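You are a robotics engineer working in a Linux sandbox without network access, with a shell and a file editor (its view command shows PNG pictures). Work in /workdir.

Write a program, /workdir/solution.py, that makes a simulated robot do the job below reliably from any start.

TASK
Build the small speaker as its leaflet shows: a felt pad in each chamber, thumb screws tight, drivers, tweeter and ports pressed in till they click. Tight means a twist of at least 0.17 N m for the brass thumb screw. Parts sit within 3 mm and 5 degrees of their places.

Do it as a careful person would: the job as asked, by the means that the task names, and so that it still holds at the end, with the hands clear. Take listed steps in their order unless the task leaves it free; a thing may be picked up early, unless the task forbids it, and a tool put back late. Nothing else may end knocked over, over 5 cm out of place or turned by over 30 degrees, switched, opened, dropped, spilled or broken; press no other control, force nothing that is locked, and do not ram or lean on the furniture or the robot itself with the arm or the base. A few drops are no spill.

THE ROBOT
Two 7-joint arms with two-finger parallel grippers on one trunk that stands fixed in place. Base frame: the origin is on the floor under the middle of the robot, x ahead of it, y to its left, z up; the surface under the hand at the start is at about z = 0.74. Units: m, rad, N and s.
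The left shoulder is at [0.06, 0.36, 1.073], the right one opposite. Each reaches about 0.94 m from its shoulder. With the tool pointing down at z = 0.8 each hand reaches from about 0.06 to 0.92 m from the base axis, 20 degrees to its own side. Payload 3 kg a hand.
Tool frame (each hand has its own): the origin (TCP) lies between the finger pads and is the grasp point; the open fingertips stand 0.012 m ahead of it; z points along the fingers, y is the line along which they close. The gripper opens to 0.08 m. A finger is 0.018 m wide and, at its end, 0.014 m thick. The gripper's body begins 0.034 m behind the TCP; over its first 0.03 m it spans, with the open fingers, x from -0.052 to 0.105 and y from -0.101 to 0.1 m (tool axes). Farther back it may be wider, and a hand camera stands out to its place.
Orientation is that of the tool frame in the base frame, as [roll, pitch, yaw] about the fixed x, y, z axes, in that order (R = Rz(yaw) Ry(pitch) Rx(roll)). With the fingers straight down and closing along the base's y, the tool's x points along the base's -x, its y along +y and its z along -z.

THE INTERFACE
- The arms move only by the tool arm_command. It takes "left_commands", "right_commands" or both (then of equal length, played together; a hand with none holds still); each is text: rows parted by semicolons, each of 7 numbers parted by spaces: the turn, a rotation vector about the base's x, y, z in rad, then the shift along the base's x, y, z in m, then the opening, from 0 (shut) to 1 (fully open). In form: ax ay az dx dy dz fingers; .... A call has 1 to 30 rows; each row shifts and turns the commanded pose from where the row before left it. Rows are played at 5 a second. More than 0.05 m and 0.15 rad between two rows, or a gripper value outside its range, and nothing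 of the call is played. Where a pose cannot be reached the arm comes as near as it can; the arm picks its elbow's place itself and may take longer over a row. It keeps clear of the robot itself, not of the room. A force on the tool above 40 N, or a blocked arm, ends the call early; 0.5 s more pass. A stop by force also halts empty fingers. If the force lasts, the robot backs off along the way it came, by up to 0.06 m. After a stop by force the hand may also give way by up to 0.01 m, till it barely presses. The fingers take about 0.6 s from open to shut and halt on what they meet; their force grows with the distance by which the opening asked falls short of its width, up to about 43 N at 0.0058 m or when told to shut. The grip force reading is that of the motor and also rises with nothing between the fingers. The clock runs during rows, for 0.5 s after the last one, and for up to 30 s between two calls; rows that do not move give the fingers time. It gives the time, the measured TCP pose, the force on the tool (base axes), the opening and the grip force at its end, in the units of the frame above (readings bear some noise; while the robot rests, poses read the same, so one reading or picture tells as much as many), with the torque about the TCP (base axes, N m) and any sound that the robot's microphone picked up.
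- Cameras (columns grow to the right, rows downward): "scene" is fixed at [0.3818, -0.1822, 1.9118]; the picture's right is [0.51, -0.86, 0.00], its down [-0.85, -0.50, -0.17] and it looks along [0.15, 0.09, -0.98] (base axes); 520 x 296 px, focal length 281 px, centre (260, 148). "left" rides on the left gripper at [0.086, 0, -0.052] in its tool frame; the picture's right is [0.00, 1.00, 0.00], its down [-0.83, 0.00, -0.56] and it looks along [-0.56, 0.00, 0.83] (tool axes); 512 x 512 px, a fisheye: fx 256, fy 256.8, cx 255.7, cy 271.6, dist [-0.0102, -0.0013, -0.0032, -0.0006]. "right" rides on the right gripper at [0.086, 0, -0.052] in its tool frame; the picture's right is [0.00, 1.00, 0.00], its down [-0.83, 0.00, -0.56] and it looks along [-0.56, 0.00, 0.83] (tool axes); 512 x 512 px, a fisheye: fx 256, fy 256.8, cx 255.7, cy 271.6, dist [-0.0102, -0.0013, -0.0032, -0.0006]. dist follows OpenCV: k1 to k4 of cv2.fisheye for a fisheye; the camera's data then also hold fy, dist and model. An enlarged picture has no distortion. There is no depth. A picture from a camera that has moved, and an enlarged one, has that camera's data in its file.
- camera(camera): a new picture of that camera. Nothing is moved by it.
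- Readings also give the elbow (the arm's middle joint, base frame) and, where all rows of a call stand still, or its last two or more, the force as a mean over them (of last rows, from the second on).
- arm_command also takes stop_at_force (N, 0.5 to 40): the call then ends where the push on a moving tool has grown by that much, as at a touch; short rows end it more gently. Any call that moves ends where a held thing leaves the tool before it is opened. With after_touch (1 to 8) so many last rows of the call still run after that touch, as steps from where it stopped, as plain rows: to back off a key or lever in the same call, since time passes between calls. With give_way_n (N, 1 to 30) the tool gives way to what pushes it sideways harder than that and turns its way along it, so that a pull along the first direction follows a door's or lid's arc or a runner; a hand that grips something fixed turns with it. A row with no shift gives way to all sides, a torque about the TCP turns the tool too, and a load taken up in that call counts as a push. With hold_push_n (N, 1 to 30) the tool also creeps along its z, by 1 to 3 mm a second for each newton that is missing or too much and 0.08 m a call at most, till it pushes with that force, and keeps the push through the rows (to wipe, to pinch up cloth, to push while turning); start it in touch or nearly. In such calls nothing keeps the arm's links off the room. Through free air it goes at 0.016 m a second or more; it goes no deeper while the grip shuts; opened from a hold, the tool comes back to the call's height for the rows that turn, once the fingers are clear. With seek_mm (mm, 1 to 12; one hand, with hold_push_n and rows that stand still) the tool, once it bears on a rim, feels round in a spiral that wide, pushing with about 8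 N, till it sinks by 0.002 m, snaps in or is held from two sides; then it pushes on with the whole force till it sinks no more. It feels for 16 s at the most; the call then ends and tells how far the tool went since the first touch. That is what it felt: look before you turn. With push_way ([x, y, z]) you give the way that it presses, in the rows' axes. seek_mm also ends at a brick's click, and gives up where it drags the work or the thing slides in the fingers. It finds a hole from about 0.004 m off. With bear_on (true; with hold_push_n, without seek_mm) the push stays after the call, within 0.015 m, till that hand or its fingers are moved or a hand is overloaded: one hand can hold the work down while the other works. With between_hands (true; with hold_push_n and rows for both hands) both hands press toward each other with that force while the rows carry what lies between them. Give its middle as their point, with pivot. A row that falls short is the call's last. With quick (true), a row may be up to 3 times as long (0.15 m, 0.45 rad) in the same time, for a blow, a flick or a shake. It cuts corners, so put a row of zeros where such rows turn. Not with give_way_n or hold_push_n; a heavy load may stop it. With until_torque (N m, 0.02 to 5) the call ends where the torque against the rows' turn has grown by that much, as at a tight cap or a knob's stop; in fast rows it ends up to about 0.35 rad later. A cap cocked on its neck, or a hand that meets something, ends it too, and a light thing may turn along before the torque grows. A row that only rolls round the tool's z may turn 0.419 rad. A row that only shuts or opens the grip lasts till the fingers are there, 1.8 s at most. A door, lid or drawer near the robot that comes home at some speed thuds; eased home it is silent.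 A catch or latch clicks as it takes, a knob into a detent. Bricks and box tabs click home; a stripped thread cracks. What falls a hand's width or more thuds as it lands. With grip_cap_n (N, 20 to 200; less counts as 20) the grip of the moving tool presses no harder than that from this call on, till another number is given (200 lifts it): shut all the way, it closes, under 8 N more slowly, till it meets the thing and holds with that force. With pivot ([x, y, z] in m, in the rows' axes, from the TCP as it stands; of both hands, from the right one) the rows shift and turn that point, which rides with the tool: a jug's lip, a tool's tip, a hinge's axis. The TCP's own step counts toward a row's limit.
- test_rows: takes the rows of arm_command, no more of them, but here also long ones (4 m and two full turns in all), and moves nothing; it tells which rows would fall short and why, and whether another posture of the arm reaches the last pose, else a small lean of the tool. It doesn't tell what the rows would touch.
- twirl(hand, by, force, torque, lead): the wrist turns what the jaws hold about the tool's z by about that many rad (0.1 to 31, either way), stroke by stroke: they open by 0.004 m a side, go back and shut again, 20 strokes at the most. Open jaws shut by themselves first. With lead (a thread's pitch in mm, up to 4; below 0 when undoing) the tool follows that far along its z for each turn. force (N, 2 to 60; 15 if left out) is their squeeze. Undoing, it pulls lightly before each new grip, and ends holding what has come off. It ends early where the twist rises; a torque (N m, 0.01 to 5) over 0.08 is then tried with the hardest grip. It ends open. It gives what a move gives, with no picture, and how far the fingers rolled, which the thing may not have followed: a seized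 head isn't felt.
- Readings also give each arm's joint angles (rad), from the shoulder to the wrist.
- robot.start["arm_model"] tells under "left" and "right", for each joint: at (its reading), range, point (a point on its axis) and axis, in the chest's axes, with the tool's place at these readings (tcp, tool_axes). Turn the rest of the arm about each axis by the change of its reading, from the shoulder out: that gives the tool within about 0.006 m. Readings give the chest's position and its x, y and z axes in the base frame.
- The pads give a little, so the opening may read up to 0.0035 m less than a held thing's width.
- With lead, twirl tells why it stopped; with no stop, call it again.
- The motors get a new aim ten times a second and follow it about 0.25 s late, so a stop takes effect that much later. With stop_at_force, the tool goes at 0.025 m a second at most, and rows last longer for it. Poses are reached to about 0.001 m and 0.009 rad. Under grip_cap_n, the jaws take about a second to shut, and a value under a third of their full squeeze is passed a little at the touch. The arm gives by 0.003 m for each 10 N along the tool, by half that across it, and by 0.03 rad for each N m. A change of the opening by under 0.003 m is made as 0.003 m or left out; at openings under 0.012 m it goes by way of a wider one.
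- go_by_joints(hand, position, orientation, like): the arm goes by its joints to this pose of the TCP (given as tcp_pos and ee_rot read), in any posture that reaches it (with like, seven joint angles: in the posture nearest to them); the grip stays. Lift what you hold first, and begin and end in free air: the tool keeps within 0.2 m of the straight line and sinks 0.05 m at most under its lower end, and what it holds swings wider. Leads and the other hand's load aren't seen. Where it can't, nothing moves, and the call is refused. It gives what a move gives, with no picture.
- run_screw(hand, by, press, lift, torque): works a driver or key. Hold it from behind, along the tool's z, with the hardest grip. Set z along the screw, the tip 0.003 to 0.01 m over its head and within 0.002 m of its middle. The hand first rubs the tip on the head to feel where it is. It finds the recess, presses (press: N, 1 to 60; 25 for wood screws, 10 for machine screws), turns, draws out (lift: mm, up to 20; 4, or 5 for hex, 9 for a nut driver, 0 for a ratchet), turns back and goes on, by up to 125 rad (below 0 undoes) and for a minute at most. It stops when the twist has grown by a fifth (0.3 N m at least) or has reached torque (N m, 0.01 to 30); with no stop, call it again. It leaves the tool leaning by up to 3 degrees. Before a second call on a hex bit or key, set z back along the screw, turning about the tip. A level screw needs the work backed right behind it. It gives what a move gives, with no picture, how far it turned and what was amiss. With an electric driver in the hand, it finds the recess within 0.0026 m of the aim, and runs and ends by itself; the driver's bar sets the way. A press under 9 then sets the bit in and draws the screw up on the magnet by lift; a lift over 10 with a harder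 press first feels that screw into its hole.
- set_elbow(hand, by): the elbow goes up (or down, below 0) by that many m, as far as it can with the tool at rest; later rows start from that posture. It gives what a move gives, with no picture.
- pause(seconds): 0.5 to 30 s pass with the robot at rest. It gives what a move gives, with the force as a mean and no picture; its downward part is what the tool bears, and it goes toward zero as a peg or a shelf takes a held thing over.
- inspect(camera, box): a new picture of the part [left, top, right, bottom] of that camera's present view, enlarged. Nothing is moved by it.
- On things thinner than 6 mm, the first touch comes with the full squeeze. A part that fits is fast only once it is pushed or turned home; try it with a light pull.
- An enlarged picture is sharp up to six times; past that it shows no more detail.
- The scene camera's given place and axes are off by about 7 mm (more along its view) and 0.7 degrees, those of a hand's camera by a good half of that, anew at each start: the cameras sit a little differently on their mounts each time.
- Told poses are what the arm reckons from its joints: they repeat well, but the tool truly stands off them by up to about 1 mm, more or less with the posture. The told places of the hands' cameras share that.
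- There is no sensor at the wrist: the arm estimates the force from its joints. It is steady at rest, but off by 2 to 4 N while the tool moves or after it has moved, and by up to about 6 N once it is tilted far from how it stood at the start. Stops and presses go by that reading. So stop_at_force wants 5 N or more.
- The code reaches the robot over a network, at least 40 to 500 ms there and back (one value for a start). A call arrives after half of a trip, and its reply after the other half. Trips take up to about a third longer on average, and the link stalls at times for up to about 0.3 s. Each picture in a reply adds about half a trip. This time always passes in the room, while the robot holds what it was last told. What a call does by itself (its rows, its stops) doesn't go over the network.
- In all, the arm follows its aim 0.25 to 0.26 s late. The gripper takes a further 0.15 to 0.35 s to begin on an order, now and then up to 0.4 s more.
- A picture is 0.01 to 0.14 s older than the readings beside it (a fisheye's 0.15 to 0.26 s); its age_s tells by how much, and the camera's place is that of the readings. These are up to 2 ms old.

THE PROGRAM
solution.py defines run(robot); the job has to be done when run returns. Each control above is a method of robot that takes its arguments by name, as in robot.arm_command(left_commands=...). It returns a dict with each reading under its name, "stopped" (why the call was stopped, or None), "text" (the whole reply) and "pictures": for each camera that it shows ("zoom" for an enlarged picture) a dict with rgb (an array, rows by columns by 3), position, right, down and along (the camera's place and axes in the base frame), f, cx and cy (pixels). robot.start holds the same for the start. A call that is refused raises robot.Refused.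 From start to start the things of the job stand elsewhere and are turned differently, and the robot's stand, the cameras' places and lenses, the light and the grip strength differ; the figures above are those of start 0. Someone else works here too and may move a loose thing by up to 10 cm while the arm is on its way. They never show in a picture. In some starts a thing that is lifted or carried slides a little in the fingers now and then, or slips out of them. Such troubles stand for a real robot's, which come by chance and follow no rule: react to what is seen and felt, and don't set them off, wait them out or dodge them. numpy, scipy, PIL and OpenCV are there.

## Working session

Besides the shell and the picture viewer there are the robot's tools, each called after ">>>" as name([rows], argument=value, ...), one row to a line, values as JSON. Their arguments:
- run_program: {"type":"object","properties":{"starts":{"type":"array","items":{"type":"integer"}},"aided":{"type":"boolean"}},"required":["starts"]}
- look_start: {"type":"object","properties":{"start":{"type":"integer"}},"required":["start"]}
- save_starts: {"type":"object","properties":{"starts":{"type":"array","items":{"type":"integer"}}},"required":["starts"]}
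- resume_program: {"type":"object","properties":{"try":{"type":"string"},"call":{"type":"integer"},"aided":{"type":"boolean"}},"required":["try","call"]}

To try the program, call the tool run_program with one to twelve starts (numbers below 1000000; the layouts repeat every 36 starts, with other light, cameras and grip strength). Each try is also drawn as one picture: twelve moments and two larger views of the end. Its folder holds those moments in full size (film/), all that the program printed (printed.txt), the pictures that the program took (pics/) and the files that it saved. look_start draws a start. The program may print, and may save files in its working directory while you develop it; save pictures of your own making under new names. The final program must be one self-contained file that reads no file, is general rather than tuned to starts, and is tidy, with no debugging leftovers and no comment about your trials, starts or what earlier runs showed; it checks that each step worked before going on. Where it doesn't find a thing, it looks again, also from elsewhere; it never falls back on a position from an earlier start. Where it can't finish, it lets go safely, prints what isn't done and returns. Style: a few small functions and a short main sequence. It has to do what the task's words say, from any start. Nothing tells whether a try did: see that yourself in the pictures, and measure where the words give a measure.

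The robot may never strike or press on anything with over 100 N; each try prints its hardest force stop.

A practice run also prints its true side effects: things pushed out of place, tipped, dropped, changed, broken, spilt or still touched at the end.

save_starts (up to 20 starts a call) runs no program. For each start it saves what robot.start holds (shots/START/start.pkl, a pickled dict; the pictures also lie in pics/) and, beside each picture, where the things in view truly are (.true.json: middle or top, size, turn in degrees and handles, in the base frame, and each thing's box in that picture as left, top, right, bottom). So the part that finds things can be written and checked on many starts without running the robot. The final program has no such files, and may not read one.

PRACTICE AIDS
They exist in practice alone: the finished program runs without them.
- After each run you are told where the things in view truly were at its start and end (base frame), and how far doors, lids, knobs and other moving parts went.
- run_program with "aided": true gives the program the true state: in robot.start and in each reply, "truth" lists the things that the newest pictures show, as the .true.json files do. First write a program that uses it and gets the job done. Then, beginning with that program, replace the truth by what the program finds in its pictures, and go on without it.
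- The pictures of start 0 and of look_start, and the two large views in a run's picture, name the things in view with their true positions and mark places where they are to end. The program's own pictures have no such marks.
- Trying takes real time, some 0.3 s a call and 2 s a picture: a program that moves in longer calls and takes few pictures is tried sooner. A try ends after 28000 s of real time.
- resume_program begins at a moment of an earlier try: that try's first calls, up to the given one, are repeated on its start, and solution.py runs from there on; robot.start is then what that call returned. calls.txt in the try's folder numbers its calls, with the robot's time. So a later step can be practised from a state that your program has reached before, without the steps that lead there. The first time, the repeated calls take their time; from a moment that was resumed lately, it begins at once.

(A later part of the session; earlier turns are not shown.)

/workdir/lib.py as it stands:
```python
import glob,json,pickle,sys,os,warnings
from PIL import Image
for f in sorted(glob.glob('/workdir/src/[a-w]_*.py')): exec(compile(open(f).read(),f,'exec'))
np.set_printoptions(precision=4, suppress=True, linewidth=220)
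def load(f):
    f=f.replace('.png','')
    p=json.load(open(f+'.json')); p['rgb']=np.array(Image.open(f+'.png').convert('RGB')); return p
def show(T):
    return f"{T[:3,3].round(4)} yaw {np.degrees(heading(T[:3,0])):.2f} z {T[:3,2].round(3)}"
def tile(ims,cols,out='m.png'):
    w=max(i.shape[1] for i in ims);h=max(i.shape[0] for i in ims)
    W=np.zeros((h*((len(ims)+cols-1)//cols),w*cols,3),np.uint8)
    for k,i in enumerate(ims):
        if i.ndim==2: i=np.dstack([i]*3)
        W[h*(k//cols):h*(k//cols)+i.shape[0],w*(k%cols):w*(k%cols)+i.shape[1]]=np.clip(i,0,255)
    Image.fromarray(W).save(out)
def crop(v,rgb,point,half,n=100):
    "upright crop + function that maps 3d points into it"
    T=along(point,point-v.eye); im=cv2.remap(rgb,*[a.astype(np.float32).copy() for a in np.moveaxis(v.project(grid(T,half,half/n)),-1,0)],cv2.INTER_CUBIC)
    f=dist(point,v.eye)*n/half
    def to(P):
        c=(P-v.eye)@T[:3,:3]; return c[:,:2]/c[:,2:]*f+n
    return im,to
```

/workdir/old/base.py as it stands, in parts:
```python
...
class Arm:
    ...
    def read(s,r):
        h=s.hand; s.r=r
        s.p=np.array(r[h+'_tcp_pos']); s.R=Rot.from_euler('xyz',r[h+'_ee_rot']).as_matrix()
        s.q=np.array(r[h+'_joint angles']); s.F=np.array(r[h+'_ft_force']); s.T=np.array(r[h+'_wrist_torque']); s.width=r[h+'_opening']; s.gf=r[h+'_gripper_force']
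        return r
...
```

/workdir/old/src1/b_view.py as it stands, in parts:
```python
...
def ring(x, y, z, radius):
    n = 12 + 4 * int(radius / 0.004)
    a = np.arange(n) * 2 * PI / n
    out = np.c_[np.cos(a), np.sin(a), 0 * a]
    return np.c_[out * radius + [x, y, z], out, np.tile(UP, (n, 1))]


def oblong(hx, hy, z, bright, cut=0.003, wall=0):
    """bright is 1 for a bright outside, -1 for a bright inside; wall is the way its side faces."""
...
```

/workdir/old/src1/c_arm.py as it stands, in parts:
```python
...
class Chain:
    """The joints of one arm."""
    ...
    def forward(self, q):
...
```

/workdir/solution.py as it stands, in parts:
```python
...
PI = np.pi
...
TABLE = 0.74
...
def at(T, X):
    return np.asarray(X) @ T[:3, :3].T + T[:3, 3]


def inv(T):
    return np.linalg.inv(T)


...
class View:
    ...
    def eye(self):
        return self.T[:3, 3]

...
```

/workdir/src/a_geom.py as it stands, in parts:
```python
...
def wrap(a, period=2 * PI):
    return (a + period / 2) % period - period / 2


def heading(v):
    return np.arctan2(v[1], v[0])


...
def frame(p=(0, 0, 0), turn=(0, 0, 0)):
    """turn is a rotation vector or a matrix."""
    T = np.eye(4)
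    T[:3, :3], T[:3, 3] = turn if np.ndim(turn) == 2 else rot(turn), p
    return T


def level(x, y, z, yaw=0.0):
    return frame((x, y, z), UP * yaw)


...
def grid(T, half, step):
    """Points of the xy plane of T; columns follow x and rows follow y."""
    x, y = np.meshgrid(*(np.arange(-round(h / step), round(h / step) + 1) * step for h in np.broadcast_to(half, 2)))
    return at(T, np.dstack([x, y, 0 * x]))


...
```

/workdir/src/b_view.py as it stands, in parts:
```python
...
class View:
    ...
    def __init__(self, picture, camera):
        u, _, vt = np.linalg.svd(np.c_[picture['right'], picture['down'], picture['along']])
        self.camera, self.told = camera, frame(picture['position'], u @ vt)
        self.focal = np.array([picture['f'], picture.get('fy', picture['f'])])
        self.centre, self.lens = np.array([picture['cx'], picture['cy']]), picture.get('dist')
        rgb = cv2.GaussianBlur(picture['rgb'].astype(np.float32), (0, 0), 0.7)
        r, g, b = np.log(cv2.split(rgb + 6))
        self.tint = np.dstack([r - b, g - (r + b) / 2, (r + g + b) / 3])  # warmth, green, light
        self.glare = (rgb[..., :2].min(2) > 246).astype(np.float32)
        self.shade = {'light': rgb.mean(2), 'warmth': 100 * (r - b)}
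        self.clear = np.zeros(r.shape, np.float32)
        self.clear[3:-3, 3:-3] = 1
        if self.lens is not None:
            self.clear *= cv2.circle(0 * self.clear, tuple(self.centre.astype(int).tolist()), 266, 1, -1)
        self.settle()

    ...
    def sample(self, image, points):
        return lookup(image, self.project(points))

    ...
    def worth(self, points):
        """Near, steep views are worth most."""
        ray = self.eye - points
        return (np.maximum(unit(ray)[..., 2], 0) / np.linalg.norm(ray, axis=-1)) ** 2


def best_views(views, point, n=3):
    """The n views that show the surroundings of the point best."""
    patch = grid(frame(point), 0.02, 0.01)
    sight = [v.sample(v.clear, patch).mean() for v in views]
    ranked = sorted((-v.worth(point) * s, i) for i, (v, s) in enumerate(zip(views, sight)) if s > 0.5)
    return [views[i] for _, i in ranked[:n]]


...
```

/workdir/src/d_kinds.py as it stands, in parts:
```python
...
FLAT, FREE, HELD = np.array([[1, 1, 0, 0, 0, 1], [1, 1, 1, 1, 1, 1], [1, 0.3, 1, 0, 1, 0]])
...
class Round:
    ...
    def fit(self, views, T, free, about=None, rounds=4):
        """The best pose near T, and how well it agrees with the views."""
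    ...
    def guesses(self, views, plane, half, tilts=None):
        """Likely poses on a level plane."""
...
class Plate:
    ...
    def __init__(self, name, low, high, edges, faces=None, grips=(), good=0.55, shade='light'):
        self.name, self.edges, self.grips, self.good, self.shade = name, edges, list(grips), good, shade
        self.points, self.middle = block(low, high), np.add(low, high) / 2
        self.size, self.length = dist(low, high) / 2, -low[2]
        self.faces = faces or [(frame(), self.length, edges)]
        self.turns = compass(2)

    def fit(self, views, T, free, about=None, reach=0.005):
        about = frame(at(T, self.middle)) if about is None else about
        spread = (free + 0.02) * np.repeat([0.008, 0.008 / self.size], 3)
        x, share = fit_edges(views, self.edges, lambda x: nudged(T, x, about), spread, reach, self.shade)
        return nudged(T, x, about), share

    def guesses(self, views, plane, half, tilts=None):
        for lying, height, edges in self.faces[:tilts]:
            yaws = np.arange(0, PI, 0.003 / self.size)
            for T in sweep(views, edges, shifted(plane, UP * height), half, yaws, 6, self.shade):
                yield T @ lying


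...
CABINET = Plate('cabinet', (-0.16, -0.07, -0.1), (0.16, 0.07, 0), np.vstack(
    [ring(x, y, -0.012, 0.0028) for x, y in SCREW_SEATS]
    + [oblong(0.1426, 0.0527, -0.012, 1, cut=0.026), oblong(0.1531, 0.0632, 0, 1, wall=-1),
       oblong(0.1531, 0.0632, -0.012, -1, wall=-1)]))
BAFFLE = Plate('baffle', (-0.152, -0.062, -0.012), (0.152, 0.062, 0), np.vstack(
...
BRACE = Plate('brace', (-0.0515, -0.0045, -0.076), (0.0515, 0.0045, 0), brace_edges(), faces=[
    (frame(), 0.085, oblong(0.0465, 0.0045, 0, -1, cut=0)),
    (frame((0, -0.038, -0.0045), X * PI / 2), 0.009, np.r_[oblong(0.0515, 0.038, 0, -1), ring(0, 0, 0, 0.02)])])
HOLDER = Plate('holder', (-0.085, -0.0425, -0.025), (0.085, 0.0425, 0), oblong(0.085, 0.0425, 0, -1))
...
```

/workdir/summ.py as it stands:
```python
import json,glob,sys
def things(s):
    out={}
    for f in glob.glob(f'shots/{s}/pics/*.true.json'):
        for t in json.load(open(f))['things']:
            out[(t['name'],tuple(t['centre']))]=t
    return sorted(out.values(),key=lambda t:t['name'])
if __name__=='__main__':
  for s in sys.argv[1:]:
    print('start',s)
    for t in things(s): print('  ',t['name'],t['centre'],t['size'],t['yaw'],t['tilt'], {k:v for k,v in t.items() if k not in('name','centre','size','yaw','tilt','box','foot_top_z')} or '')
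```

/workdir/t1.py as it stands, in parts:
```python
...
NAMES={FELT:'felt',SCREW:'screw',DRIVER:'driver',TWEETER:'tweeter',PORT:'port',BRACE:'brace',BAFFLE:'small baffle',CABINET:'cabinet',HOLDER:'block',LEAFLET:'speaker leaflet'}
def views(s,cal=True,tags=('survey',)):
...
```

```bash
cd /workdir && cat old/src1/x1.py old/src1/x5.py old/src1/x6.py src/x0.py; python3 summ.py 0 7; ls runs/005_start0 runs/005_start0/pics | head -60
```

```text
SCREW_HOLES = [(sx * 0.131, sy * 0.041) for sx in (1, -1) for sy in (1, -1)]
CABINET = np.vstack([ring(x, y, -0.012, 0.0028) for x, y in SCREW_HOLES] + [oblong(0.1426, 0.0527, -0.012, 1, cut=0.026),
    oblong(0.1531, 0.0632, 0, 1, wall=-1), oblong(0.1531, 0.0632, -0.012, -1, wall=-1)])
BAFFLE = np.vstack([ring(x, y, 0, 0.003) for x, y in SCREW_HOLES] + [ring(0,0,0,0.0215)]+[ring(s*x,0,0,r) for s in (1,-1) for x,r in ((0.074,0.029),(0.1275,0.016))])
FLAT=[0.01,0.01,0.001,0.002,0.002,0.05]
def calibrate(A,T):
    V=[]
    az=heading(T[:3,3]-A.chain.points[0])
    for yaw,d in ((PI+A.sign*0.6,[0,0,0]),(A.sign*PI/2*1.1,[0,0.04,0]),(A.sign*0.1,[0,-0.04,0])):
        A.swing(tool(T[:3,3]+d+UP*0.13,az+yaw)); V.append(A.look())
    best=None
    for dz in (-0.012,-0.006,0,0.006):
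        m0=np.array([0,0,dz,0,0,0])
        def place(x):
            for v in V: v.T=nudged(v.told,m0+x[3:])
            return T@level(x[0],x[1],0,x[2])
        x,sh=fit_edges(V,CABINET,place,np.array([.02,.02,.05,.004,.004,.008,.004,.004,.004]),[0.006,0.004,0.003,0.002])
        if best is None or sh>best[0]: best=(sh,place(x),m0+x[3:])
    A.mount=best[2]; log('cal',A.side,best[0],show(best[1]),A.mount)
    return best[1]
def run(robot):
    robot=Spy(robot)
    L,R=Arm(robot,'left'),Arm(robot,'right')
    truth={}
    for t in robot.truth: truth.setdefault(t['name'],{})[tuple(t['centre'])]=t
    def get(n): return [(np.array(t['centre']),np.radians(t['yaw'])) for t in truth[n].values()]
    c,y=get('small speaker cabinet')[0]; cab=level(c[0],c[1],0.84,y)
    L.swing(tool([0.35,0.5,1.08],PI))
    calibrate(R,cab); R.swing(tool([0.35,-0.45,1.08],PI))
    cab=calibrate(L,cab)
    cy=heading(cab[:3,0])
    def pick_yaw(p,yaws):
        c=[(abs(q[6]+0.8),y) for y in yaws for q in [L.chain.joints(tool(p,y))] if q is not None]
        return min(c)[1]
    for (c,y),slot in zip(get('window brace'),(0.037,-0.037)):
        yaw=pick_yaw(c,[y,y+PI]); L.set_jaws(0.03)
        L.swing(tool([c[0],c[1],0.93],yaw)); L.look()
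        L.move(tool([c[0],c[1],0.819],yaw)); L.set_jaws(0); L.look()
        L.shift(UP*0.13); L.look(); log(tr(robot,'brace'))
        p=at(cab,[slot,0,0]); yaw=pick_yaw(p,[cy+PI/2,cy-PI/2])
        L.swing(tool(p+UP*0.11,yaw)); L.move(tool(p+UP*0.08,yaw)); v=L.look(); log(tr(robot,'brace'))
        cab,sh=fit_pose([v],CABINET,cab,FLAT); log('cab',show(cab),sh)
        p=at(cab,[slot,0,0]); L.move(tool(p+UP*0.08,yaw))
        L.move(tool(p-UP*0.026,yaw),step=0.005,stop_at_force=10); L.look(); log(tr(robot,'brace'))
        L.set_jaws(0.03); L.shift(UP*0.12); L.look(); log(tr(robot,'brace'))
    for (c,y),slot in zip(get('felt pad'),(0.085,0,-0.085)):
        yaw=PI; L.set_jaws(0.08)
        L.swing(tool([c[0],c[1],0.92],yaw)); L.look()
        L.move(tool([c[0],c[1],0.761],yaw)); L.set_jaws(0,grip_cap_n=20)
        L.shift(UP*0.16); L.look(); log(tr(robot,'felt'))
        p=at(cab,[slot,0,0]); yaw=pick_yaw(p,[cy+PI,cy])
        L.swing(tool(p+UP*0.08,yaw))
        L.move(tool(p-UP*0.025,yaw),step=0.005,stop_at_force=8); L.look(); log(tr(robot,'felt'))
        L.set_jaws(0.06); L.shift(UP*0.12); L.look(); log(tr(robot,'felt'))
    c,y=get('small baffle')[0]; baf=level(c[0],c[1],0.774,y)
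    L.set_jaws(0.046,grip_cap_n=200)
    L.swing(tool(at(baf,[-0.033,0,0.13]),y-PI/2)); v=L.look()
    baf,sh=fit_pose([v],BAFFLE,baf,FLAT); log('baf',show(baf),sh,tr(robot,'baffle'))
    g=tool(at(baf,[-0.0329,0,0.001]),heading(baf[:3,0])-PI/2)
    L.move(shifted(g,UP*0.025)); L.move(g,step=0.005,stop_at_force=8); L.set_jaws(0); L.look()
    held=inv(L.T)@baf
    L.shift(UP*0.14); v=L.look()
    b,sh=fit_pose([v],BAFFLE,L.T@held,[.003,.003,.003,.05,.05,.05]); log('held',show(held),show(inv(L.T)@b),show(b),sh,tr(robot,'baffle'))
    opts=[cab@level(0,0,0.07,a)@inv(held) for a in (0,PI)]
    k=min((abs(q[6]),k) for k,o in enumerate(opts) for q in [L.chain.joints(o)] if q is not None)[1]
    cab=cab@level(0,0,0,PI*k)
    L.swing(opts[k]); L.move(cab@level(0,0,0.02)@inv(held)); v=L.look()
    b,sh=fit_pose([v],BAFFLE,L.T@held,[.003,.003,.003,.05,.05,.05]); held=inv(L.T)@b; log('held',show(held),show(b),sh,tr(robot,'baffle'))
    c2,sh=fit_pose([v],CABINET,cab,FLAT); log('cab',show(cab),show(c2),sh)
    L.move(cab@level(0,0,0.018)@inv(held))
    L.move(cab@level(0,0,-0.004)@inv(held),step=0.003,stop_at_force=10); L.look(); log(tr(robot,'baffle'),tr(robot,'cabinet'))
    L.set_jaws(0.046); L.shift(UP*0.12); v=L.look(); log(tr(robot,'baffle'),tr(robot,'cabinet'))
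    b,sh=fit_pose([v],BAFFLE,cab,[.003,.003,.003,.05,.05,.05]); log('baf',show(b),sh)
    pickle.dump(dict(start=robot.start,Lm=L.mount,Rm=R.mount,cab=cab,baf=b,truth=truth,n=robot.n),open('state.pkl','wb'))
class Lost(Exception): pass
def chk(A):
    if A.opening<0.001 or 'left the tool' in A.text: raise Lost
def over(robot,L,R,c,y,centre,gz,stem,top,wg,wr,name):
    c=np.array(c); tip=np.array([np.cos(y),np.sin(y),0])
    part=along(c-tip*centre,-tip)
    g=tool(c+tip*(stem-centre)+UP*gz,y)
    R.set_jaws(wg); R.swing(shifted(g,UP*0.1)); snap(R,name+'above',c,0.04); R.move(shifted(g,UP*0.03))
    R.move(g,step=0.005,stop_at_force=8); R.set_jaws(0); snap(R,name+'shut',c,0.04)
    held=inv(R.T)@part
    R.shift(UP*0.12); chk(R); log(near(robot,name,R.p))
    s=np.sqrt(0.5)
    G=frame([0.5,-0.25,0.92],np.c_[[0,-s,-s],np.cross([0,s,-s],[0,-s,-s]),[0,s,-s]])
    R.swing(G); chk(R); snap(R,name+'offer',R.p,0.04); log(near(robot,name,R.p))
    P=R.T@held; a=P[:3,2]; x=np.array([0,s,-s]); x=unit(x-a*(a@x))
    K=frame(P[:3,3]+a*top,np.c_[x,np.cross(-a,x),-a])
    L.set_jaws(wr); L.swing(shifted(K,a*0.10)); snap(L,name+'take0',P[:3,3])
    L.move(shifted(K,a*0.03)); snap(L,name+'take1',P[:3,3])
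    L.move(K,step=0.005,stop_at_force=8)
    L.set_jaws(0); R.set_jaws(wg); R.move(R.aim@frame([0.03,0,-0.05])); snap(R,name+'gave',P[:3,3]-a*0.015,0.04)
    snap(L,name+'take4',P[:3,3]-a*0.015,0.04); log(show(L.T),near(robot,name,L.p))
    R.swing(tool([0.35,-0.45,1.08],PI))
def run(robot):
    robot,L,R,st=resume(robot,'/workdir/runs/007_start2/state.pkl'); baf=st['baf']; Z=[np.zeros(6)]*2
    for c,y,hy in (([0.543,-0.303,0.751],-6,-0.041),([0.54,-0.135,0.751],96,0.041)):
      try:
        over(robot,L,R,c,np.radians(y),0.016,0.004,0.024,0.001,0.03,0.04,'screw')
        h=at(baf,[0.131,hy,0])
        L.swing(tool(h+UP*0.06,PI)); chk(L); L.move(tool(h+UP*0.037,PI)); snap(L,'hole1',L.p-UP*0.02,0.03)
        L.move(tool(h+UP*0.018,PI),step=0.003,stop_at_force=6); snap(L,'hole2',L.p-UP*0.02,0.03); log(h,near(robot,'screw',L.p))
        if L.p[2]>0.868:
            L.play(Z,hold_push_n=8,seek_mm=4); snap(L,'seek',L.p-UP*0.02); log(near(robot,'screw',L.p))
        for k in range(4):
            L.note(robot.twirl(hand='left',by=31,torque=0.25,lead=0.8)); log(L.q,show(L.T)); t=L.text; snap(L,'tw%d'%k,L.p-UP*0.01); log(near(robot,'screw',L.p))
            if L.stopped or 'stopped' in t: break
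        L.jaws=0.04; L.shift(UP*0.1); snap(L,'screwed',h); log(near(robot,'screw',L.p))
      except Lost: log('LOST')
      L.swing(tool([0.35,0.3,1.08],PI))
    for name,c,top,x,w,wp in (('driver',[0.416,-0.174],0.783,0.074,0.08,0.05),('tweeter',[0.608,-0.253],0.764,0,0.07,0.028)):
      try:
        R.set_jaws(w); g=tool([c[0],c[1],top+0.001],PI-0.5)
        R.swing(shifted(g,UP*0.1)); R.move(shifted(g,UP*0.03)); R.move(g,step=0.005,stop_at_force=8); R.set_jaws(0)
        R.shift(UP*0.15); chk(R)
        p=at(baf,[x,0,0]); yaw=heading(baf[:3,0])+PI
        R.swing(tool(p+UP*0.10,yaw)); chk(R); v=R.look(); b,sh=fit_pose([v],BAFFLE,baf,FLAT); log('baf',show(b),sh); p=at(b,[x,0,0])
        R.move(tool(p+UP*(top-0.74+0.008),yaw)); snap(R,name+'over',R.p-UP*0.015,0.045); log(near(robot,name,R.p))
        R.move(tool(p+UP*0.014,yaw),step=0.005,stop_at_force=8); log(near(robot,name,R.p))
        R.set_jaws(w); R.shift(UP*0.02); snap(R,name+'in',p,0.045); log(near(robot,name,R.p))
        R.set_jaws(wp); R.shift(-UP*0.03,step=0.003,stop_at_force=6)
        for f in (10,20,30):
            R.play([np.zeros(6)]*8,hold_push_n=f); snap(R,name+'press%d'%f,p,0.045); log(near(robot,name,R.p))
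        R.shift(UP*0.1); snap(R,name+'left',p,0.045); log(near(robot,name,R.p))
      except Lost: log('LOST')
    try:
        R.swing(tool([0.45,-0.25,1.0],PI))
        over(robot,L,R,[0.506,-0.248,0.755],np.radians(-90),0.0255,0.002,0.03,0.003,0.05,0.055,'port')
        h=at(baf,[0.1275,0,0]); yaw=heading(baf[:3,0])+PI
        L.swing(tool(h+UP*0.09,yaw)); chk(L); L.move(tool(h+UP*0.06,yaw)); snap(L,'portover',L.p-UP*0.03,0.04)
        L.move(tool(h+UP*0.02,yaw),step=0.005,stop_at_force=6); snap(L,'portin',h,0.04); log(h,near(robot,'port',L.p))
        L.set_jaws(0.044); L.shift(UP*0.02); snap(L,'portin2',h,0.04); log(near(robot,'port',L.p))
        L.set_jaws(0.015); L.shift(-UP*0.04,step=0.003,stop_at_force=6)
        for f in (10,20,30):
            L.play([np.zeros(6)]*8,hold_push_n=f); snap(L,'portpress%d'%f,h,0.045); log(near(robot,'port',L.p))
        L.shift(UP*0.1); snap(L,'portleft',h,0.045); log(near(robot,'port',L.p))
    except Lost: log('LOST')
def run(robot):
    robot,L,R,st=resume(robot,'/workdir/runs/007_start2/state.pkl'); Z=[np.zeros(6)]*2
    def yaw(): L.look(); return near(robot,'screw',L.p)
    log(yaw(),L.q)
    p=np.array([0.5500,-0.0230,0.8555])
    L.jaws=0.034; L.shift(UP*0.03); L.move(tool(p+UP*0.03,1.2)); L.move(tool(p+UP*0.03,PI)); L.move(tool(p,PI)); log(L.q,yaw())
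    turn=lambda a:np.array([0,0,-a,0,0,0])
    for k in range(2): L.play([turn(0.1)]+Z); log('free',L.torque[2])
    L.set_jaws(0); log('shut',L.torque[2],yaw())
    for k in range(12):
        L.play([turn(0.04)]+Z); log('tight',round(heading(L.T[:3,0]),3),L.torque[2],yaw() if k%3==2 else '')
    L.play([turn(0.1)]*8+Z); log('long',round(heading(L.T[:3,0]),3),L.torque[2],yaw())
    L.set_jaws(0.034); log('open',L.torque[2],yaw())
    L.play([turn(0.1)]+Z); log('free',L.torque[2])
    L.play([turn(-0.1)]*3+Z); log('free back',L.torque[2])
    L.set_jaws(0)
    for k in range(6):
        L.play([turn(-0.03)]+Z); log('undo',round(heading(L.T[:3,0]),3),L.torque[2],yaw() if k%2 else '')
    L.play([turn(-0.3)]*3+Z); log('undone',L.torque[2],yaw())
    L.play([turn(0.1)]*2+Z); log('loose',L.torque[2],yaw())
    L.play([turn(0.06)]*25+Z,until_torque=0.22); log('until',round(heading(L.T[:3,0]),3),L.torque[2],yaw())
    for tq in (0.1,0.15,0.3):
        L.play([turn(-0.3)]*3+Z); log('undone',L.torque[2],yaw()); L.play([turn(0.1)]*2+Z)
        L.play([turn(0.06)]*25+Z,until_torque=tq); log('until',tq,round(heading(L.T[:3,0]),3),L.torque[2],yaw())
    L.play([turn(-0.3)]*3+Z); log('undone',L.torque[2],yaw())
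    L.note(robot.twirl(hand='left',by=10,force=60,torque=0.22,lead=0.8)); log(yaw())
SCREW_HOLES = [(sx * 0.131, sy * 0.041) for sx in (1, -1) for sy in (1, -1)]
CABINET = np.vstack([ring(x, y, -0.012, 0.0028) for x, y in SCREW_HOLES] + [oblong(0.1426, 0.0527, -0.012, 1, cut=0.026),
    oblong(0.1531, 0.0632, 0, 1, wall=-1), oblong(0.1531, 0.0632, -0.012, -1, wall=-1)])
BAFFLE = np.vstack([ring(x, y, 0, 0.003) for x, y in SCREW_HOLES] + [ring(0,0,0,0.0215)]+[ring(s*x,0,0,r) for s in (1,-1) for x,r in ((0.074,0.029),(0.1275,0.016))])
FLAT=[0.01,0.01,0.001,0.002,0.002,0.05]
def resume(robot,f):
    st=pickle.load(open(f,'rb'))
    robot=Spy(robot); r=robot.camera(camera='left'); robot.start=st['start']
    L,R=Arm(robot,'left'),Arm(robot,'right'); L.mount,R.mount=st['Lm'],st['Rm']
    r=robot.pause(seconds=0.5); L.note(r); R.note(r)
    L.jaws,R.jaws=min(L.opening,0.08),min(R.opening,0.08)
    return robot,L,R,st
DATA=[]
def snap(A,tag,p=None,r=0.03):
    v=A.look(); DATA.append((tag,A.side,A.robot.last,A.T,A.opening,A.robot.truth))
    if p is not None:
        v=A.zoom(p,r); DATA.append((tag+'z',A.side,A.robot.last,A.T,A.opening,A.robot.truth))
    pickle.dump(DATA,open('data.pkl','wb'))
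    return v
def near(robot,name,p):
    return min(tr(robot,name),key=lambda t:dist(t[0],p),default=None)
start 0
   brass thumb screw [0.47, -0.128, 0.751] [0.022, 0.022, 0.032] -155.0 90 
   brass thumb screw [0.577, -0.214, 0.751] [0.022, 0.022, 0.032] 0.0 90 
   brass thumb screw [0.402, -0.229, 0.751] [0.022, 0.022, 0.032] -150.0 90 
   brass thumb screw [0.48, -0.33, 0.751] [0.022, 0.022, 0.032] 53.0 90 
   cone driver [0.456, -0.022, 0.762] [0.06, 0.06, 0.045] 108.0 0 
   cone driver [0.517, -0.417, 0.762] [0.06, 0.06, 0.045] 178.0 0 
   dome tweeter [0.899, -0.336, 0.753] [0.046, 0.046, 0.027] 17.0 0 
   felt pad [0.454, 0.089, 0.75] [0.054, 0.054, 0.02] -33.0 0 
   felt pad [0.805, 0.197, 0.75] [0.054, 0.054, 0.02] -65.0 0 
   felt pad [0.931, 0.337, 0.75] [0.054, 0.054, 0.02] 17.0 0 
   port tube [0.586, -0.28, 0.755] [0.034, 0.034, 0.051] -9.0 83 
   port tube [0.652, -0.261, 0.755] [0.034, 0.034, 0.051] -165.0 83 
   small baffle [0.801, -0.023, 0.768] [0.304, 0.124, 0.012] -87.0 0 
   small speaker cabinet [0.639, 0.006, 0.79] [0.32, 0.14, 0.1] -92.0 0 
   window brace [0.495, 0.275, 0.787] [0.103, 0.009, 0.076] -103.0 0 
   window brace [0.546, 0.263, 0.787] [0.103, 0.009, 0.076] -103.0 0 
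start 7
   brass thumb screw [0.607, -0.33, 0.751] [0.022, 0.022, 0.032] -2.0 90 
   brass thumb screw [0.739, -0.225, 0.764] [0.022, 0.022, 0.032] -1.0 2 
   brass thumb screw [0.635, -0.209, 0.751] [0.022, 0.022, 0.032] -111.0 90 
   brass thumb screw [0.789, -0.389, 0.751] [0.022, 0.022, 0.032] -56.0 90 
   cone driver [0.441, -0.169, 0.762] [0.06, 0.06, 0.045] 129.0 0 
   cone driver [0.825, -0.3, 0.762] [0.06, 0.06, 0.045] -9.0 0 
   dome tweeter [0.629, -0.058, 0.753] [0.046, 0.046, 0.027] 10.0 0 
   felt pad [0.894, 0.338, 0.75] [0.054, 0.054, 0.02] -61.0 0 
   felt pad [0.433, 0.402, 0.75] [0.054, 0.054, 0.02] 92.0 0 
   felt pad [0.739, 0.317, 0.75] [0.054, 0.054, 0.02] -11.0 0 
   port tube [0.455, -0.024, 0.755] [0.034, 0.034, 0.051] -174.0 83 
   port tube [0.539, -0.271, 0.755] [0.034, 0.034, 0.051] 86.0 83 
   small baffle [0.75, 0.04, 0.768] [0.304, 0.124, 0.012] -90.0 0 
   small speaker cabinet [0.434, 0.112, 0.79] [0.32, 0.14, 0.1] -174.0 0 
   window brace [0.565, 0.359, 0.787] [0.103, 0.009, 0.076] -112.0 0 
   window brace [0.613, 0.34, 0.787] [0.103, 0.009, 0.076] -112.0 0 
runs/005_start0:
calls.txt
data.pkl
film
film.png
pics
printed.txt
solution.py

runs/005_start0/pics:
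000_left.json
000_left.png
000_right.json
000_right.png
000_scene.json
000_scene.png
002_left.json
002_left.png
004_right.json
004_right.png
007_right.json
007_right.png
009_right.json
009_right.png
012_right.json
012_right.png
014_right.json
014_right.png
017_right.json
017_right.png
020_right.json
020_right.png
022_right.json
022_right.png
026_left.json
026_left.png
029_left.json
029_left.png
031_left.json
031_left.png
034_left.json
034_left.png
036_left.json
036_left.png
039_left.json
039_left.png
041_left.json
041_left.png
044_left.json
044_left.png
046_left.json
046_left.png
```

View /workdir/start0/pics/000_scene.png

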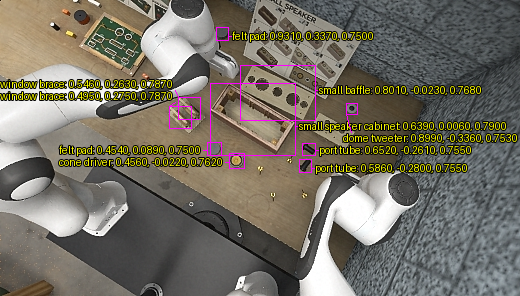

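View /workdir/start0/pics/000_left.png

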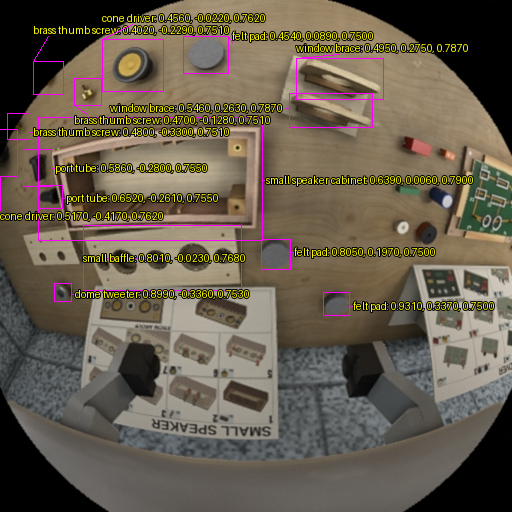

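```bash
cd /workdir && cat > t9.py <<'EOF'
from t1 import *
ims=[]
for s in (0,1,2,7,9):
    V,truth=views(s,False)
    print(s,[(v.h,v.eye.round(2).tolist()) for v in V])
    P=grid(level(0.6,0.05,0.835),[0.38,0.4],0.002)
    W=np.array([v.sample(v.clear,P)*v.worth(P)**3 for v in V]); W/=W.sum(0)+1e-9
    rgb=sum(v.sample(v.rgb.astype(np.float32),P)*w[...,None] for v,w in zip(V,W))
    t=sum((v.sample(v.tint,P)-v.camera.wood)*w[...,None] for v,w in zip(V,W))
    ims+= [rgb,128+t[...,1]*1000,128+t[...,0]*300]
tile(ims,3)
EOF
python3 t9.py
```

```text
0 [('left', [0.36, 0.33, 1.1]), ('right', [0.36, -0.35, 1.1]), ('right', [0.66, -0.35, 1.1]), ('right', [0.63, -0.05, 1.1]), ('right', [0.36, -0.05, 1.1]), ('left', [0.64, 0.1, 1.1]), ('left', [0.67, 0.33, 1.1])]
1 [('left', [0.36, 0.33, 1.1]), ('right', [0.36, -0.35, 1.1]), ('right', [0.66, -0.35, 1.1]), ('right', [0.63, -0.05, 1.1]), ('right', [0.36, -0.05, 1.1]), ('left', [0.63, 0.1, 1.1]), ('left', [0.66, 0.33, 1.1])]
2 [('left', [0.36, 0.33, 1.1]), ('right', [0.36, -0.35, 1.1]), ('right', [0.66, -0.35, 1.1]), ('right', [0.63, -0.05, 1.1]), ('right', [0.36, -0.05, 1.1]), ('left', [0.64, 0.1, 1.1]), ('left', [0.66, 0.33, 1.1])]
7 [('left', [0.37, 0.33, 1.1]), ('right', [0.36, -0.35, 1.1]), ('right', [0.66, -0.35, 1.1]), ('right', [0.63, -0.05, 1.1]), ('right', [0.36, -0.05, 1.1]), ('left', [0.64, 0.1, 1.1]), ('left', [0.67, 0.33, 1.1])]
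9 [('left', [0.36, 0.33, 1.1]), ('right', [0.36, -0.35, 1.1]), ('right', [0.66, -0.35, 1.1]), ('right', [0.63, -0.05, 1.1]), ('right', [0.36, -0.05, 1.1]), ('left', [0.63, 0.1, 1.1]), ('left', [0.66, 0.33, 1.1])]
```

View /workdir/m.png

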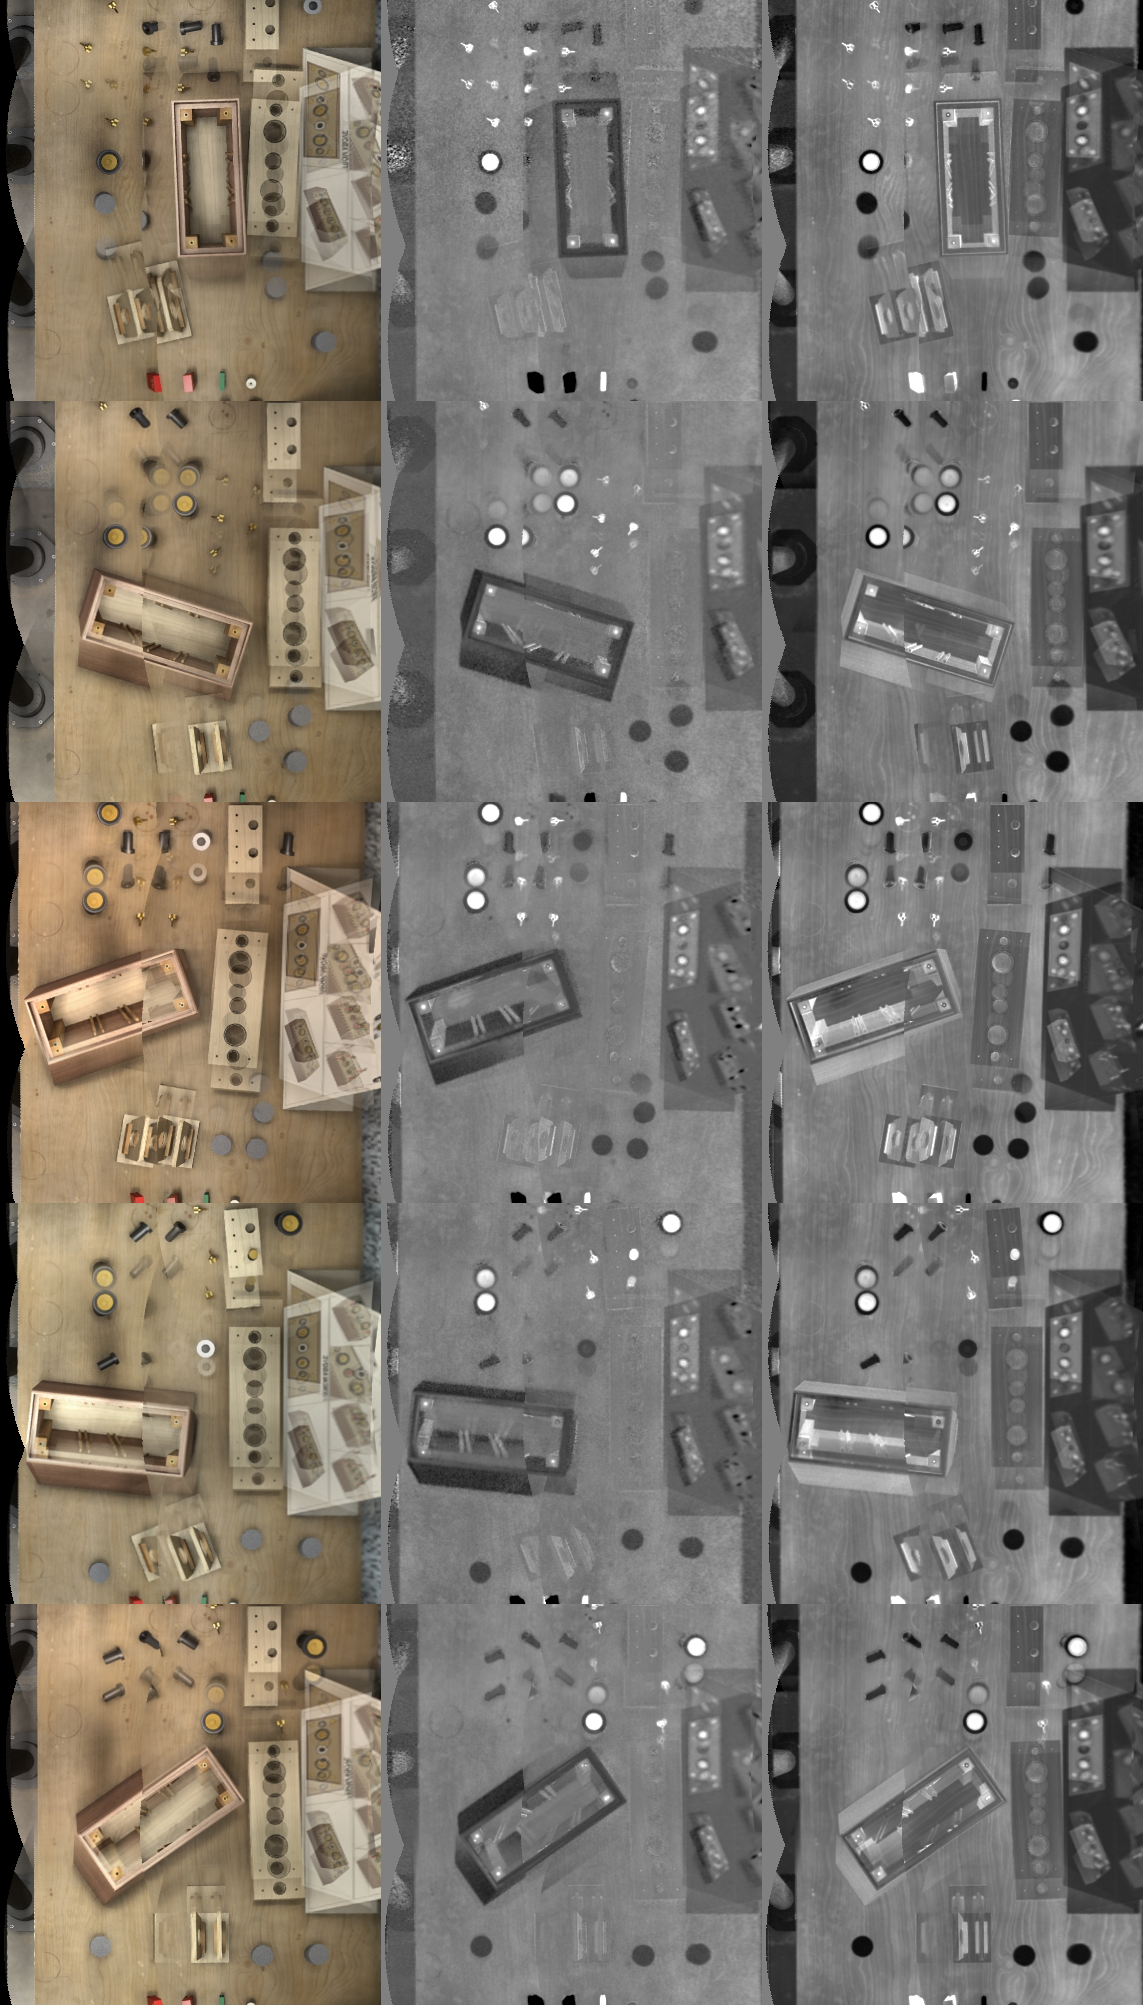

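```bash
cd /workdir && cat runs/0*/log.txt | grep -o "\['.*" | sed 's/[0-9.]\+/N/g' | sort | uniq -c | sort -rn | cut -c1-330 | head -30
python3 - <<'EOF'
from summ import things
import numpy as np,collections
D=collections.defaultdict(list)
for s in range(18):
    for t in things(s): D[t['name']].append(t['centre']+[t['tilt']])
for k,v in D.items():
    v=np.array(v); print(k,len(v),v.min(0),v.max(0),sorted(set(map(tuple,v[:,2:].tolist()))))
EOF
```

```text
     24 ['stops so far: N,the hardest at N N']
      4 ['stops so far: N,the hardest at N N','fingers rolled: N','strokes: N','stopped: the jaws are shut,and hold nothing']
      3 ['stopped in row N (right hand): TOUCH']
      3 ['stopped in row N (left hand): the torque grew by the amount asked']
      3 ['stopped in row N (left hand): TOUCH']
      3 ['fingers rolled: N','strokes: N']
      2 ['stopped in row N (left hand): the held thing left the tool; the commanded pose is now the measured one']
      2 ['heard: snap']
      2 ['fingers rolled: N','strokes: N','stopped: the twist at the wrist rose to the torque asked for']
      1 ['the left tool went since the first touch: [N,N,N]','stops so far: N,the hardest at N N','stopped in row N (left hand): the force on the tool passed its limit at N N (the readings are from after the stop); the commanded pose is now the measured one']
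      1 ['the left tool went since the first touch: [-N,N,-N]','stopped in row N (left hand): it sank and bears again,or is held from two sides']
      1 ['stops so far: N,the hardest at N N',"stopped in row N (right hand): the force on the tool changed by as much as was asked; the commanded pose now lies on the row's line,as far along as the tool got"]
      1 ['stops so far: N,the hardest at N N',"stopped in row N (left hand): the force on the tool changed by as much as was asked; the commanded pose now lies on the row's line,as far along as the tool got"]
      1 ['stopped in row N (right hand): the force on the tool passed its limit at N N (the readings are from after the stop)']
      1 ['heard: thud','stops so far: N,the hardest at N N','stopped (right hand): the held thing left the tool; the commanded pose is now the measured one']
      1 ['fingers rolled: N','strokes: N','stopped: the jaws are shut,and hold nothing']
brass thumb screw 72 [ 0.321 -0.461  0.751  2.   ] [ 8.91e-01 -9.00e-03  7.64e-01  9.00e+01] [(0.751, 90.0), (0.764, 2.0)]
cone driver 36 [ 0.327 -0.454  0.762  0.   ] [ 0.887 -0.017  0.762  0.   ] [(0.762, 0.0)]
dome tweeter 18 [ 0.332 -0.467  0.753  0.   ] [0.899 0.031 0.753 0.   ] [(0.753, 0.0)]
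felt pad 54 [0.35  0.002 0.75  0.   ] [0.931 0.433 0.75  0.   ] [(0.75, 0.0)]
port tube 36 [ 0.446 -0.518  0.754 83.   ] [ 9.38e-01 -1.70e-02  7.55e-01  8.30e+01] [(0.754, 83.0), (0.755, 83.0)]
small baffle 18 [ 0.705 -0.083  0.768  0.   ] [0.848 0.076 0.768 0.   ] [(0.768, 0.0)]
small speaker cabinet 18 [ 0.429 -0.01   0.79   0.   ] [0.639 0.142 0.79  0.   ] [(0.79, 0.0)]
window brace 36 [0.415 0.211 0.787 0.   ] [0.66  0.369 0.787 0.   ] [(0.787, 0.0)]
```

```bash
cd /workdir && python3 - <<'EOF'
from lib import *
from summ import things
exec(open('old/c_arm.py').read().split('class Arm')[0])
st=pickle.load(open('shots/0/start.pkl','rb'))
c=Chain(st,'right'); q=np.array(st['right_joint angles']); T,P,A=c.forward(q)
print(at(inv(T),P)); print(A@T[:3,:3]); print(st['arm_model']['right']['range']); print(P)
print(st.keys())
for s in range(18):
    print(s,[(t['name'].split()[0],t['centre'][:2],t['yaw']) for t in things(s) if t['centre'][1]<-0.45 or t['centre'][0]>0.87 or t['centre'][0]<0.35 or 'baffle' in t['name'] and t['centre'][0]>0.82])
EOF
ls runs/010_start2/film; ls runs/008_start2/pics | head -50
```

```text
[[ 0.4781  0.0712 -0.0143]
 [ 0.4781  0.0712 -0.0143]
 [ 0.533   0.0794 -0.3253]
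 [ 0.4526  0.0675 -0.3399]
 [ 0.0871  0.013  -0.2069]
 [ 0.0871  0.013  -0.2069]
 [-0.     -0.     -0.1   ]]
[[ 0.0004 -0.0007 -1.    ]
 [-0.1523  0.9883 -0.0008]
 [ 0.1736  0.0259 -0.9845]
 [-0.1474  0.9891  0.0001]
 [-0.8397 -0.1252  0.5285]
 [-0.1475  0.9891  0.    ]
 [ 0.     -0.      1.    ]]
[[-2.86234, 2.86234], [-1.72788, 1.72788], [-2.86234, 2.86234], [0.10472, 3.03687], [-2.86234, 2.86234], [-0.57596, 3.12414], [-3.64774, 2.07694]]
[[ 0.0601 -0.36    1.0731]
 [ 0.0601 -0.36    1.0731]
 [ 0.0054 -0.3516  1.3842]
 [ 0.0858 -0.3635  1.3987]
 [ 0.4514 -0.4176  1.2656]
 [ 0.4514 -0.4176  1.2656]
 [ 0.5384 -0.4305  1.1587]]
dict_keys(['stopped', 'text', 'time_s', 'left_tcp_pos', 'left_ee_rot', 'left_ft_force', 'left_wrist_torque', 'left_opening', 'left_gripper_force', 'left_joint angles', 'left_elbow', 'right_tcp_pos', 'right_ee_rot', 'right_ft_force', 'right_wrist_torque', 'right_opening', 'right_gripper_force', 'right_joint angles', 'right_elbow', 'chest position', 'chest axes', 'pictures', 'arm_model'])
0 [('dome', [0.899, -0.336], 17.0), ('felt', [0.931, 0.337], 17.0)]
1 [('port', [0.877, -0.416], -70.0), ('small', [0.848, 0.047], -88.0)]
2 []
3 []
4 [('brass', [0.321, -0.253], -67.0), ('cone', [0.702, -0.454], -9.0), ('felt', [0.895, 0.315], -74.0)]
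5 []
6 []
7 [('felt', [0.894, 0.338], -61.0)]
8 [('brass', [0.882, -0.328], -31.0), ('dome', [0.543, -0.467], -23.0)]
9 [('brass', [0.891, -0.369], -58.0), ('cone', [0.887, -0.246], -21.0), ('felt', [0.913, 0.358], 45.0)]
10 [('brass', [0.578, -0.461], 2.0), ('felt', [0.908, 0.222], -53.0), ('port', [0.665, -0.518], -36.0), ('port', [0.795, -0.464], -32.0)]
11 [('port', [0.917, -0.223], 6.0)]
12 [('cone', [0.327, -0.226], 126.0), ('port', [0.938, -0.225], 105.0)]
13 [('brass', [0.685, -0.46], 29.0)]
14 []
15 [('brass', [0.877, -0.285], 50.0)]
16 [('brass', [0.329, -0.176], -129.0), ('port', [0.678, -0.465], -155.0)]
17 [('dome', [0.332, -0.125], -45.0)]
00_205s.png
01_217s.png
02_230s.png
03_318s.png
04_380s.png
05_446s.png
06_489s.png
07_516s.png
08_544s.png
09_603s.png
10_636s.png
11_639s.png
158_right.json
158_right.png
159_left.json
159_left.png
164_right.json
164_right.png
165_zoom.json
165_zoom.png
167_right.json
167_right.png
168_zoom.json
168_zoom.png
171_right.json
171_right.png
172_zoom.json
172_zoom.png
174_right.json
174_right.png
175_zoom.json
175_zoom.png
177_right.json
177_right.png
178_zoom.json
178_zoom.png
180_right.json
180_right.png
181_zoom.json
181_zoom.png
185_left.json
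185_left.png
186_zoom.json
186_zoom.png
188_left.json
188_left.png
189_zoom.json
189_zoom.png
190_right.json
190_right.png
191_zoom.json
191_zoom.png
193_left.json
193_left.png
194_zoom.json
194_zoom.png
195_right.json
195_right.png
196_zoom.json
196_zoom.png
198_left.json
198_left.png
```

```bash
cd /workdir && python3 - <<'EOF'
import re
s=open('src/b_view.py').read()
s=s.replace("""self.shade = {'light': rgb.mean(2), 'warmth': 100 * (r - b)}""","""self.shade = {'light': rgb.mean(2), 'warmth': 100 * (r - b), 'green': 200 * self.tint[..., 1]}""")
open('src/b_view.py','w').write(s)
s=open('src/d_kinds.py').read()
s=s.replace("""the turn from upright, the height of its top face over the ground, and that face's edges.\"\"\"""","""the turn from upright, the height of its top face over the ground, that face's edges and the shade
    that shows them.\"\"\"""")
s=s.replace("[(frame(), self.length, edges)]","[(frame(), self.length, edges, shade)]")
s=s.replace("for lying, height, edges in self.faces[:tilts]","for lying, height, edges, shade in self.faces[:tilts]")
s=s.replace("yaws, 6, self.shade)","yaws, 6, shade)")
s=s.replace("""oblong(0.1531, 0.0632, -0.012, -1, wall=-1)]))""","""oblong(0.1531, 0.0632, -0.012, -1, wall=-1)]),
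    faces=[(frame(), 0.1, np.r_[oblong(0.16, 0.07, 0, 1), oblong(0.1426, 0.0527, 0, -1, cut=0.026)], 'green')])""")
s=s.replace("oblong(0.0465, 0.0045, 0, -1, cut=0)),","oblong(0.0465, 0.0045, 0, -1, cut=0), 'light'),")
s=s.replace("ring(0, 0, 0, 0.02)])])","ring(0, 0, 0, 0.02)], 'light')])")
open('src/d_kinds.py','w').write(s)
EOF
cat > t10.py <<'EOF'
from t1 import *
for s in (0,1,2,7,9):
    for cal in (False,True):
      V,truth=views(s,cal)
      kind=CABINET
      t=[t for t in truth if NAMES[kind] in t['name']][0]
      t0=time.time(); out=[]
      for T in list(kind.guesses(V,level(0.6,0.05,TABLE),[0.3,0.3]))[:3]:
        c=at(T,kind.middle)
        T2,m=kind.fit(best_views(V,T[:3,3]),T,FLAT); c2=at(T2,kind.middle)
        out.append(f"{m:.2f} d{np.round((c-t['centre'])*1000).astype(int)[:2]} {np.degrees(wrap(heading(T[:3,0])-np.radians(t['yaw']),PI)):.1f} {np.round((c2-t['centre'])*1000).astype(int)[:2]}")
      print(s,cal,kind.name,f'{time.time()-t0:.1f}s',' | '.join(out))
EOF
python3 t10.py
```

```text
0 False cabinet 3.5s 0.61 d[-1  4] -0.0 [-3 -1] | 0.41 d[ 1 42] -0.0 [ 0 38] | 0.45 d[ -5 -50] -0.9 [ -2 -49]
0 True cabinet 2.7s 0.85 d[1 0] -0.9 [ 1 -1] | 0.54 d[ 3 46] -0.0 [ 3 45] | 0.59 d[ -3 -54] -0.9 [ -1 -52]
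1 False cabinet 2.7s 0.83 d[-3 -4] 1.9 [2 0] | 0.16 d[-13  38] -5.7 [-11  37] | 0.57 d[31  6] 1.9 [34 10]
1 True cabinet 2.8s 0.97 d[-1 -6] -1.0 [ 0 -2] | 0.69 d[35  6] -0.0 [34  9] | 0.54 d[-47 -20] -1.0 [-44 -16]
2 False cabinet 2.5s 0.38 d[ -1 -15] -1.1 [ -4 -15] | 0.11 d[ -63 -123] -0.1 [ -60 -122] | 0.21 d[ -97 -111] -0.1 [ -97 -108]
2 True cabinet 2.5s 0.25 d[13 39] -1.1 [13 42] | 0.21 d[ -63 -125] -0.1 [ -59 -120] | 0.17 d[ 409 -121] -70.2 [ 410 -119]
7 False cabinet 2.8s 0.38 d[  6 -22] 0.6 [  2 -23] | 0.12 d[  -8 -146] -0.3 [ -11 -140] | 0.17 d[ 418 -172] 83.9 [ 420 -170]
7 True cabinet 2.5s 0.28 d[ 0 42] -0.3 [-3 44] | 0.51 d[  8 -18] 0.6 [  3 -19] | 0.19 d[420 -94] 82.9 [422 -95]
9 False cabinet 2.6s 0.59 d[-1 -5] 2.6 [-3 -5] | 0.54 d[-29  19] -0.2 [-33  16] | 0.38 d[ 43 -31] -0.2 [ 43 -33]
9 True cabinet 2.6s 0.87 d[-3  3] -0.2 [-1  0] | 0.61 d[-29  21] -0.2 [-27  18] | 0.56 d[ 39 -27] -0.2 [ 38 -27]
```

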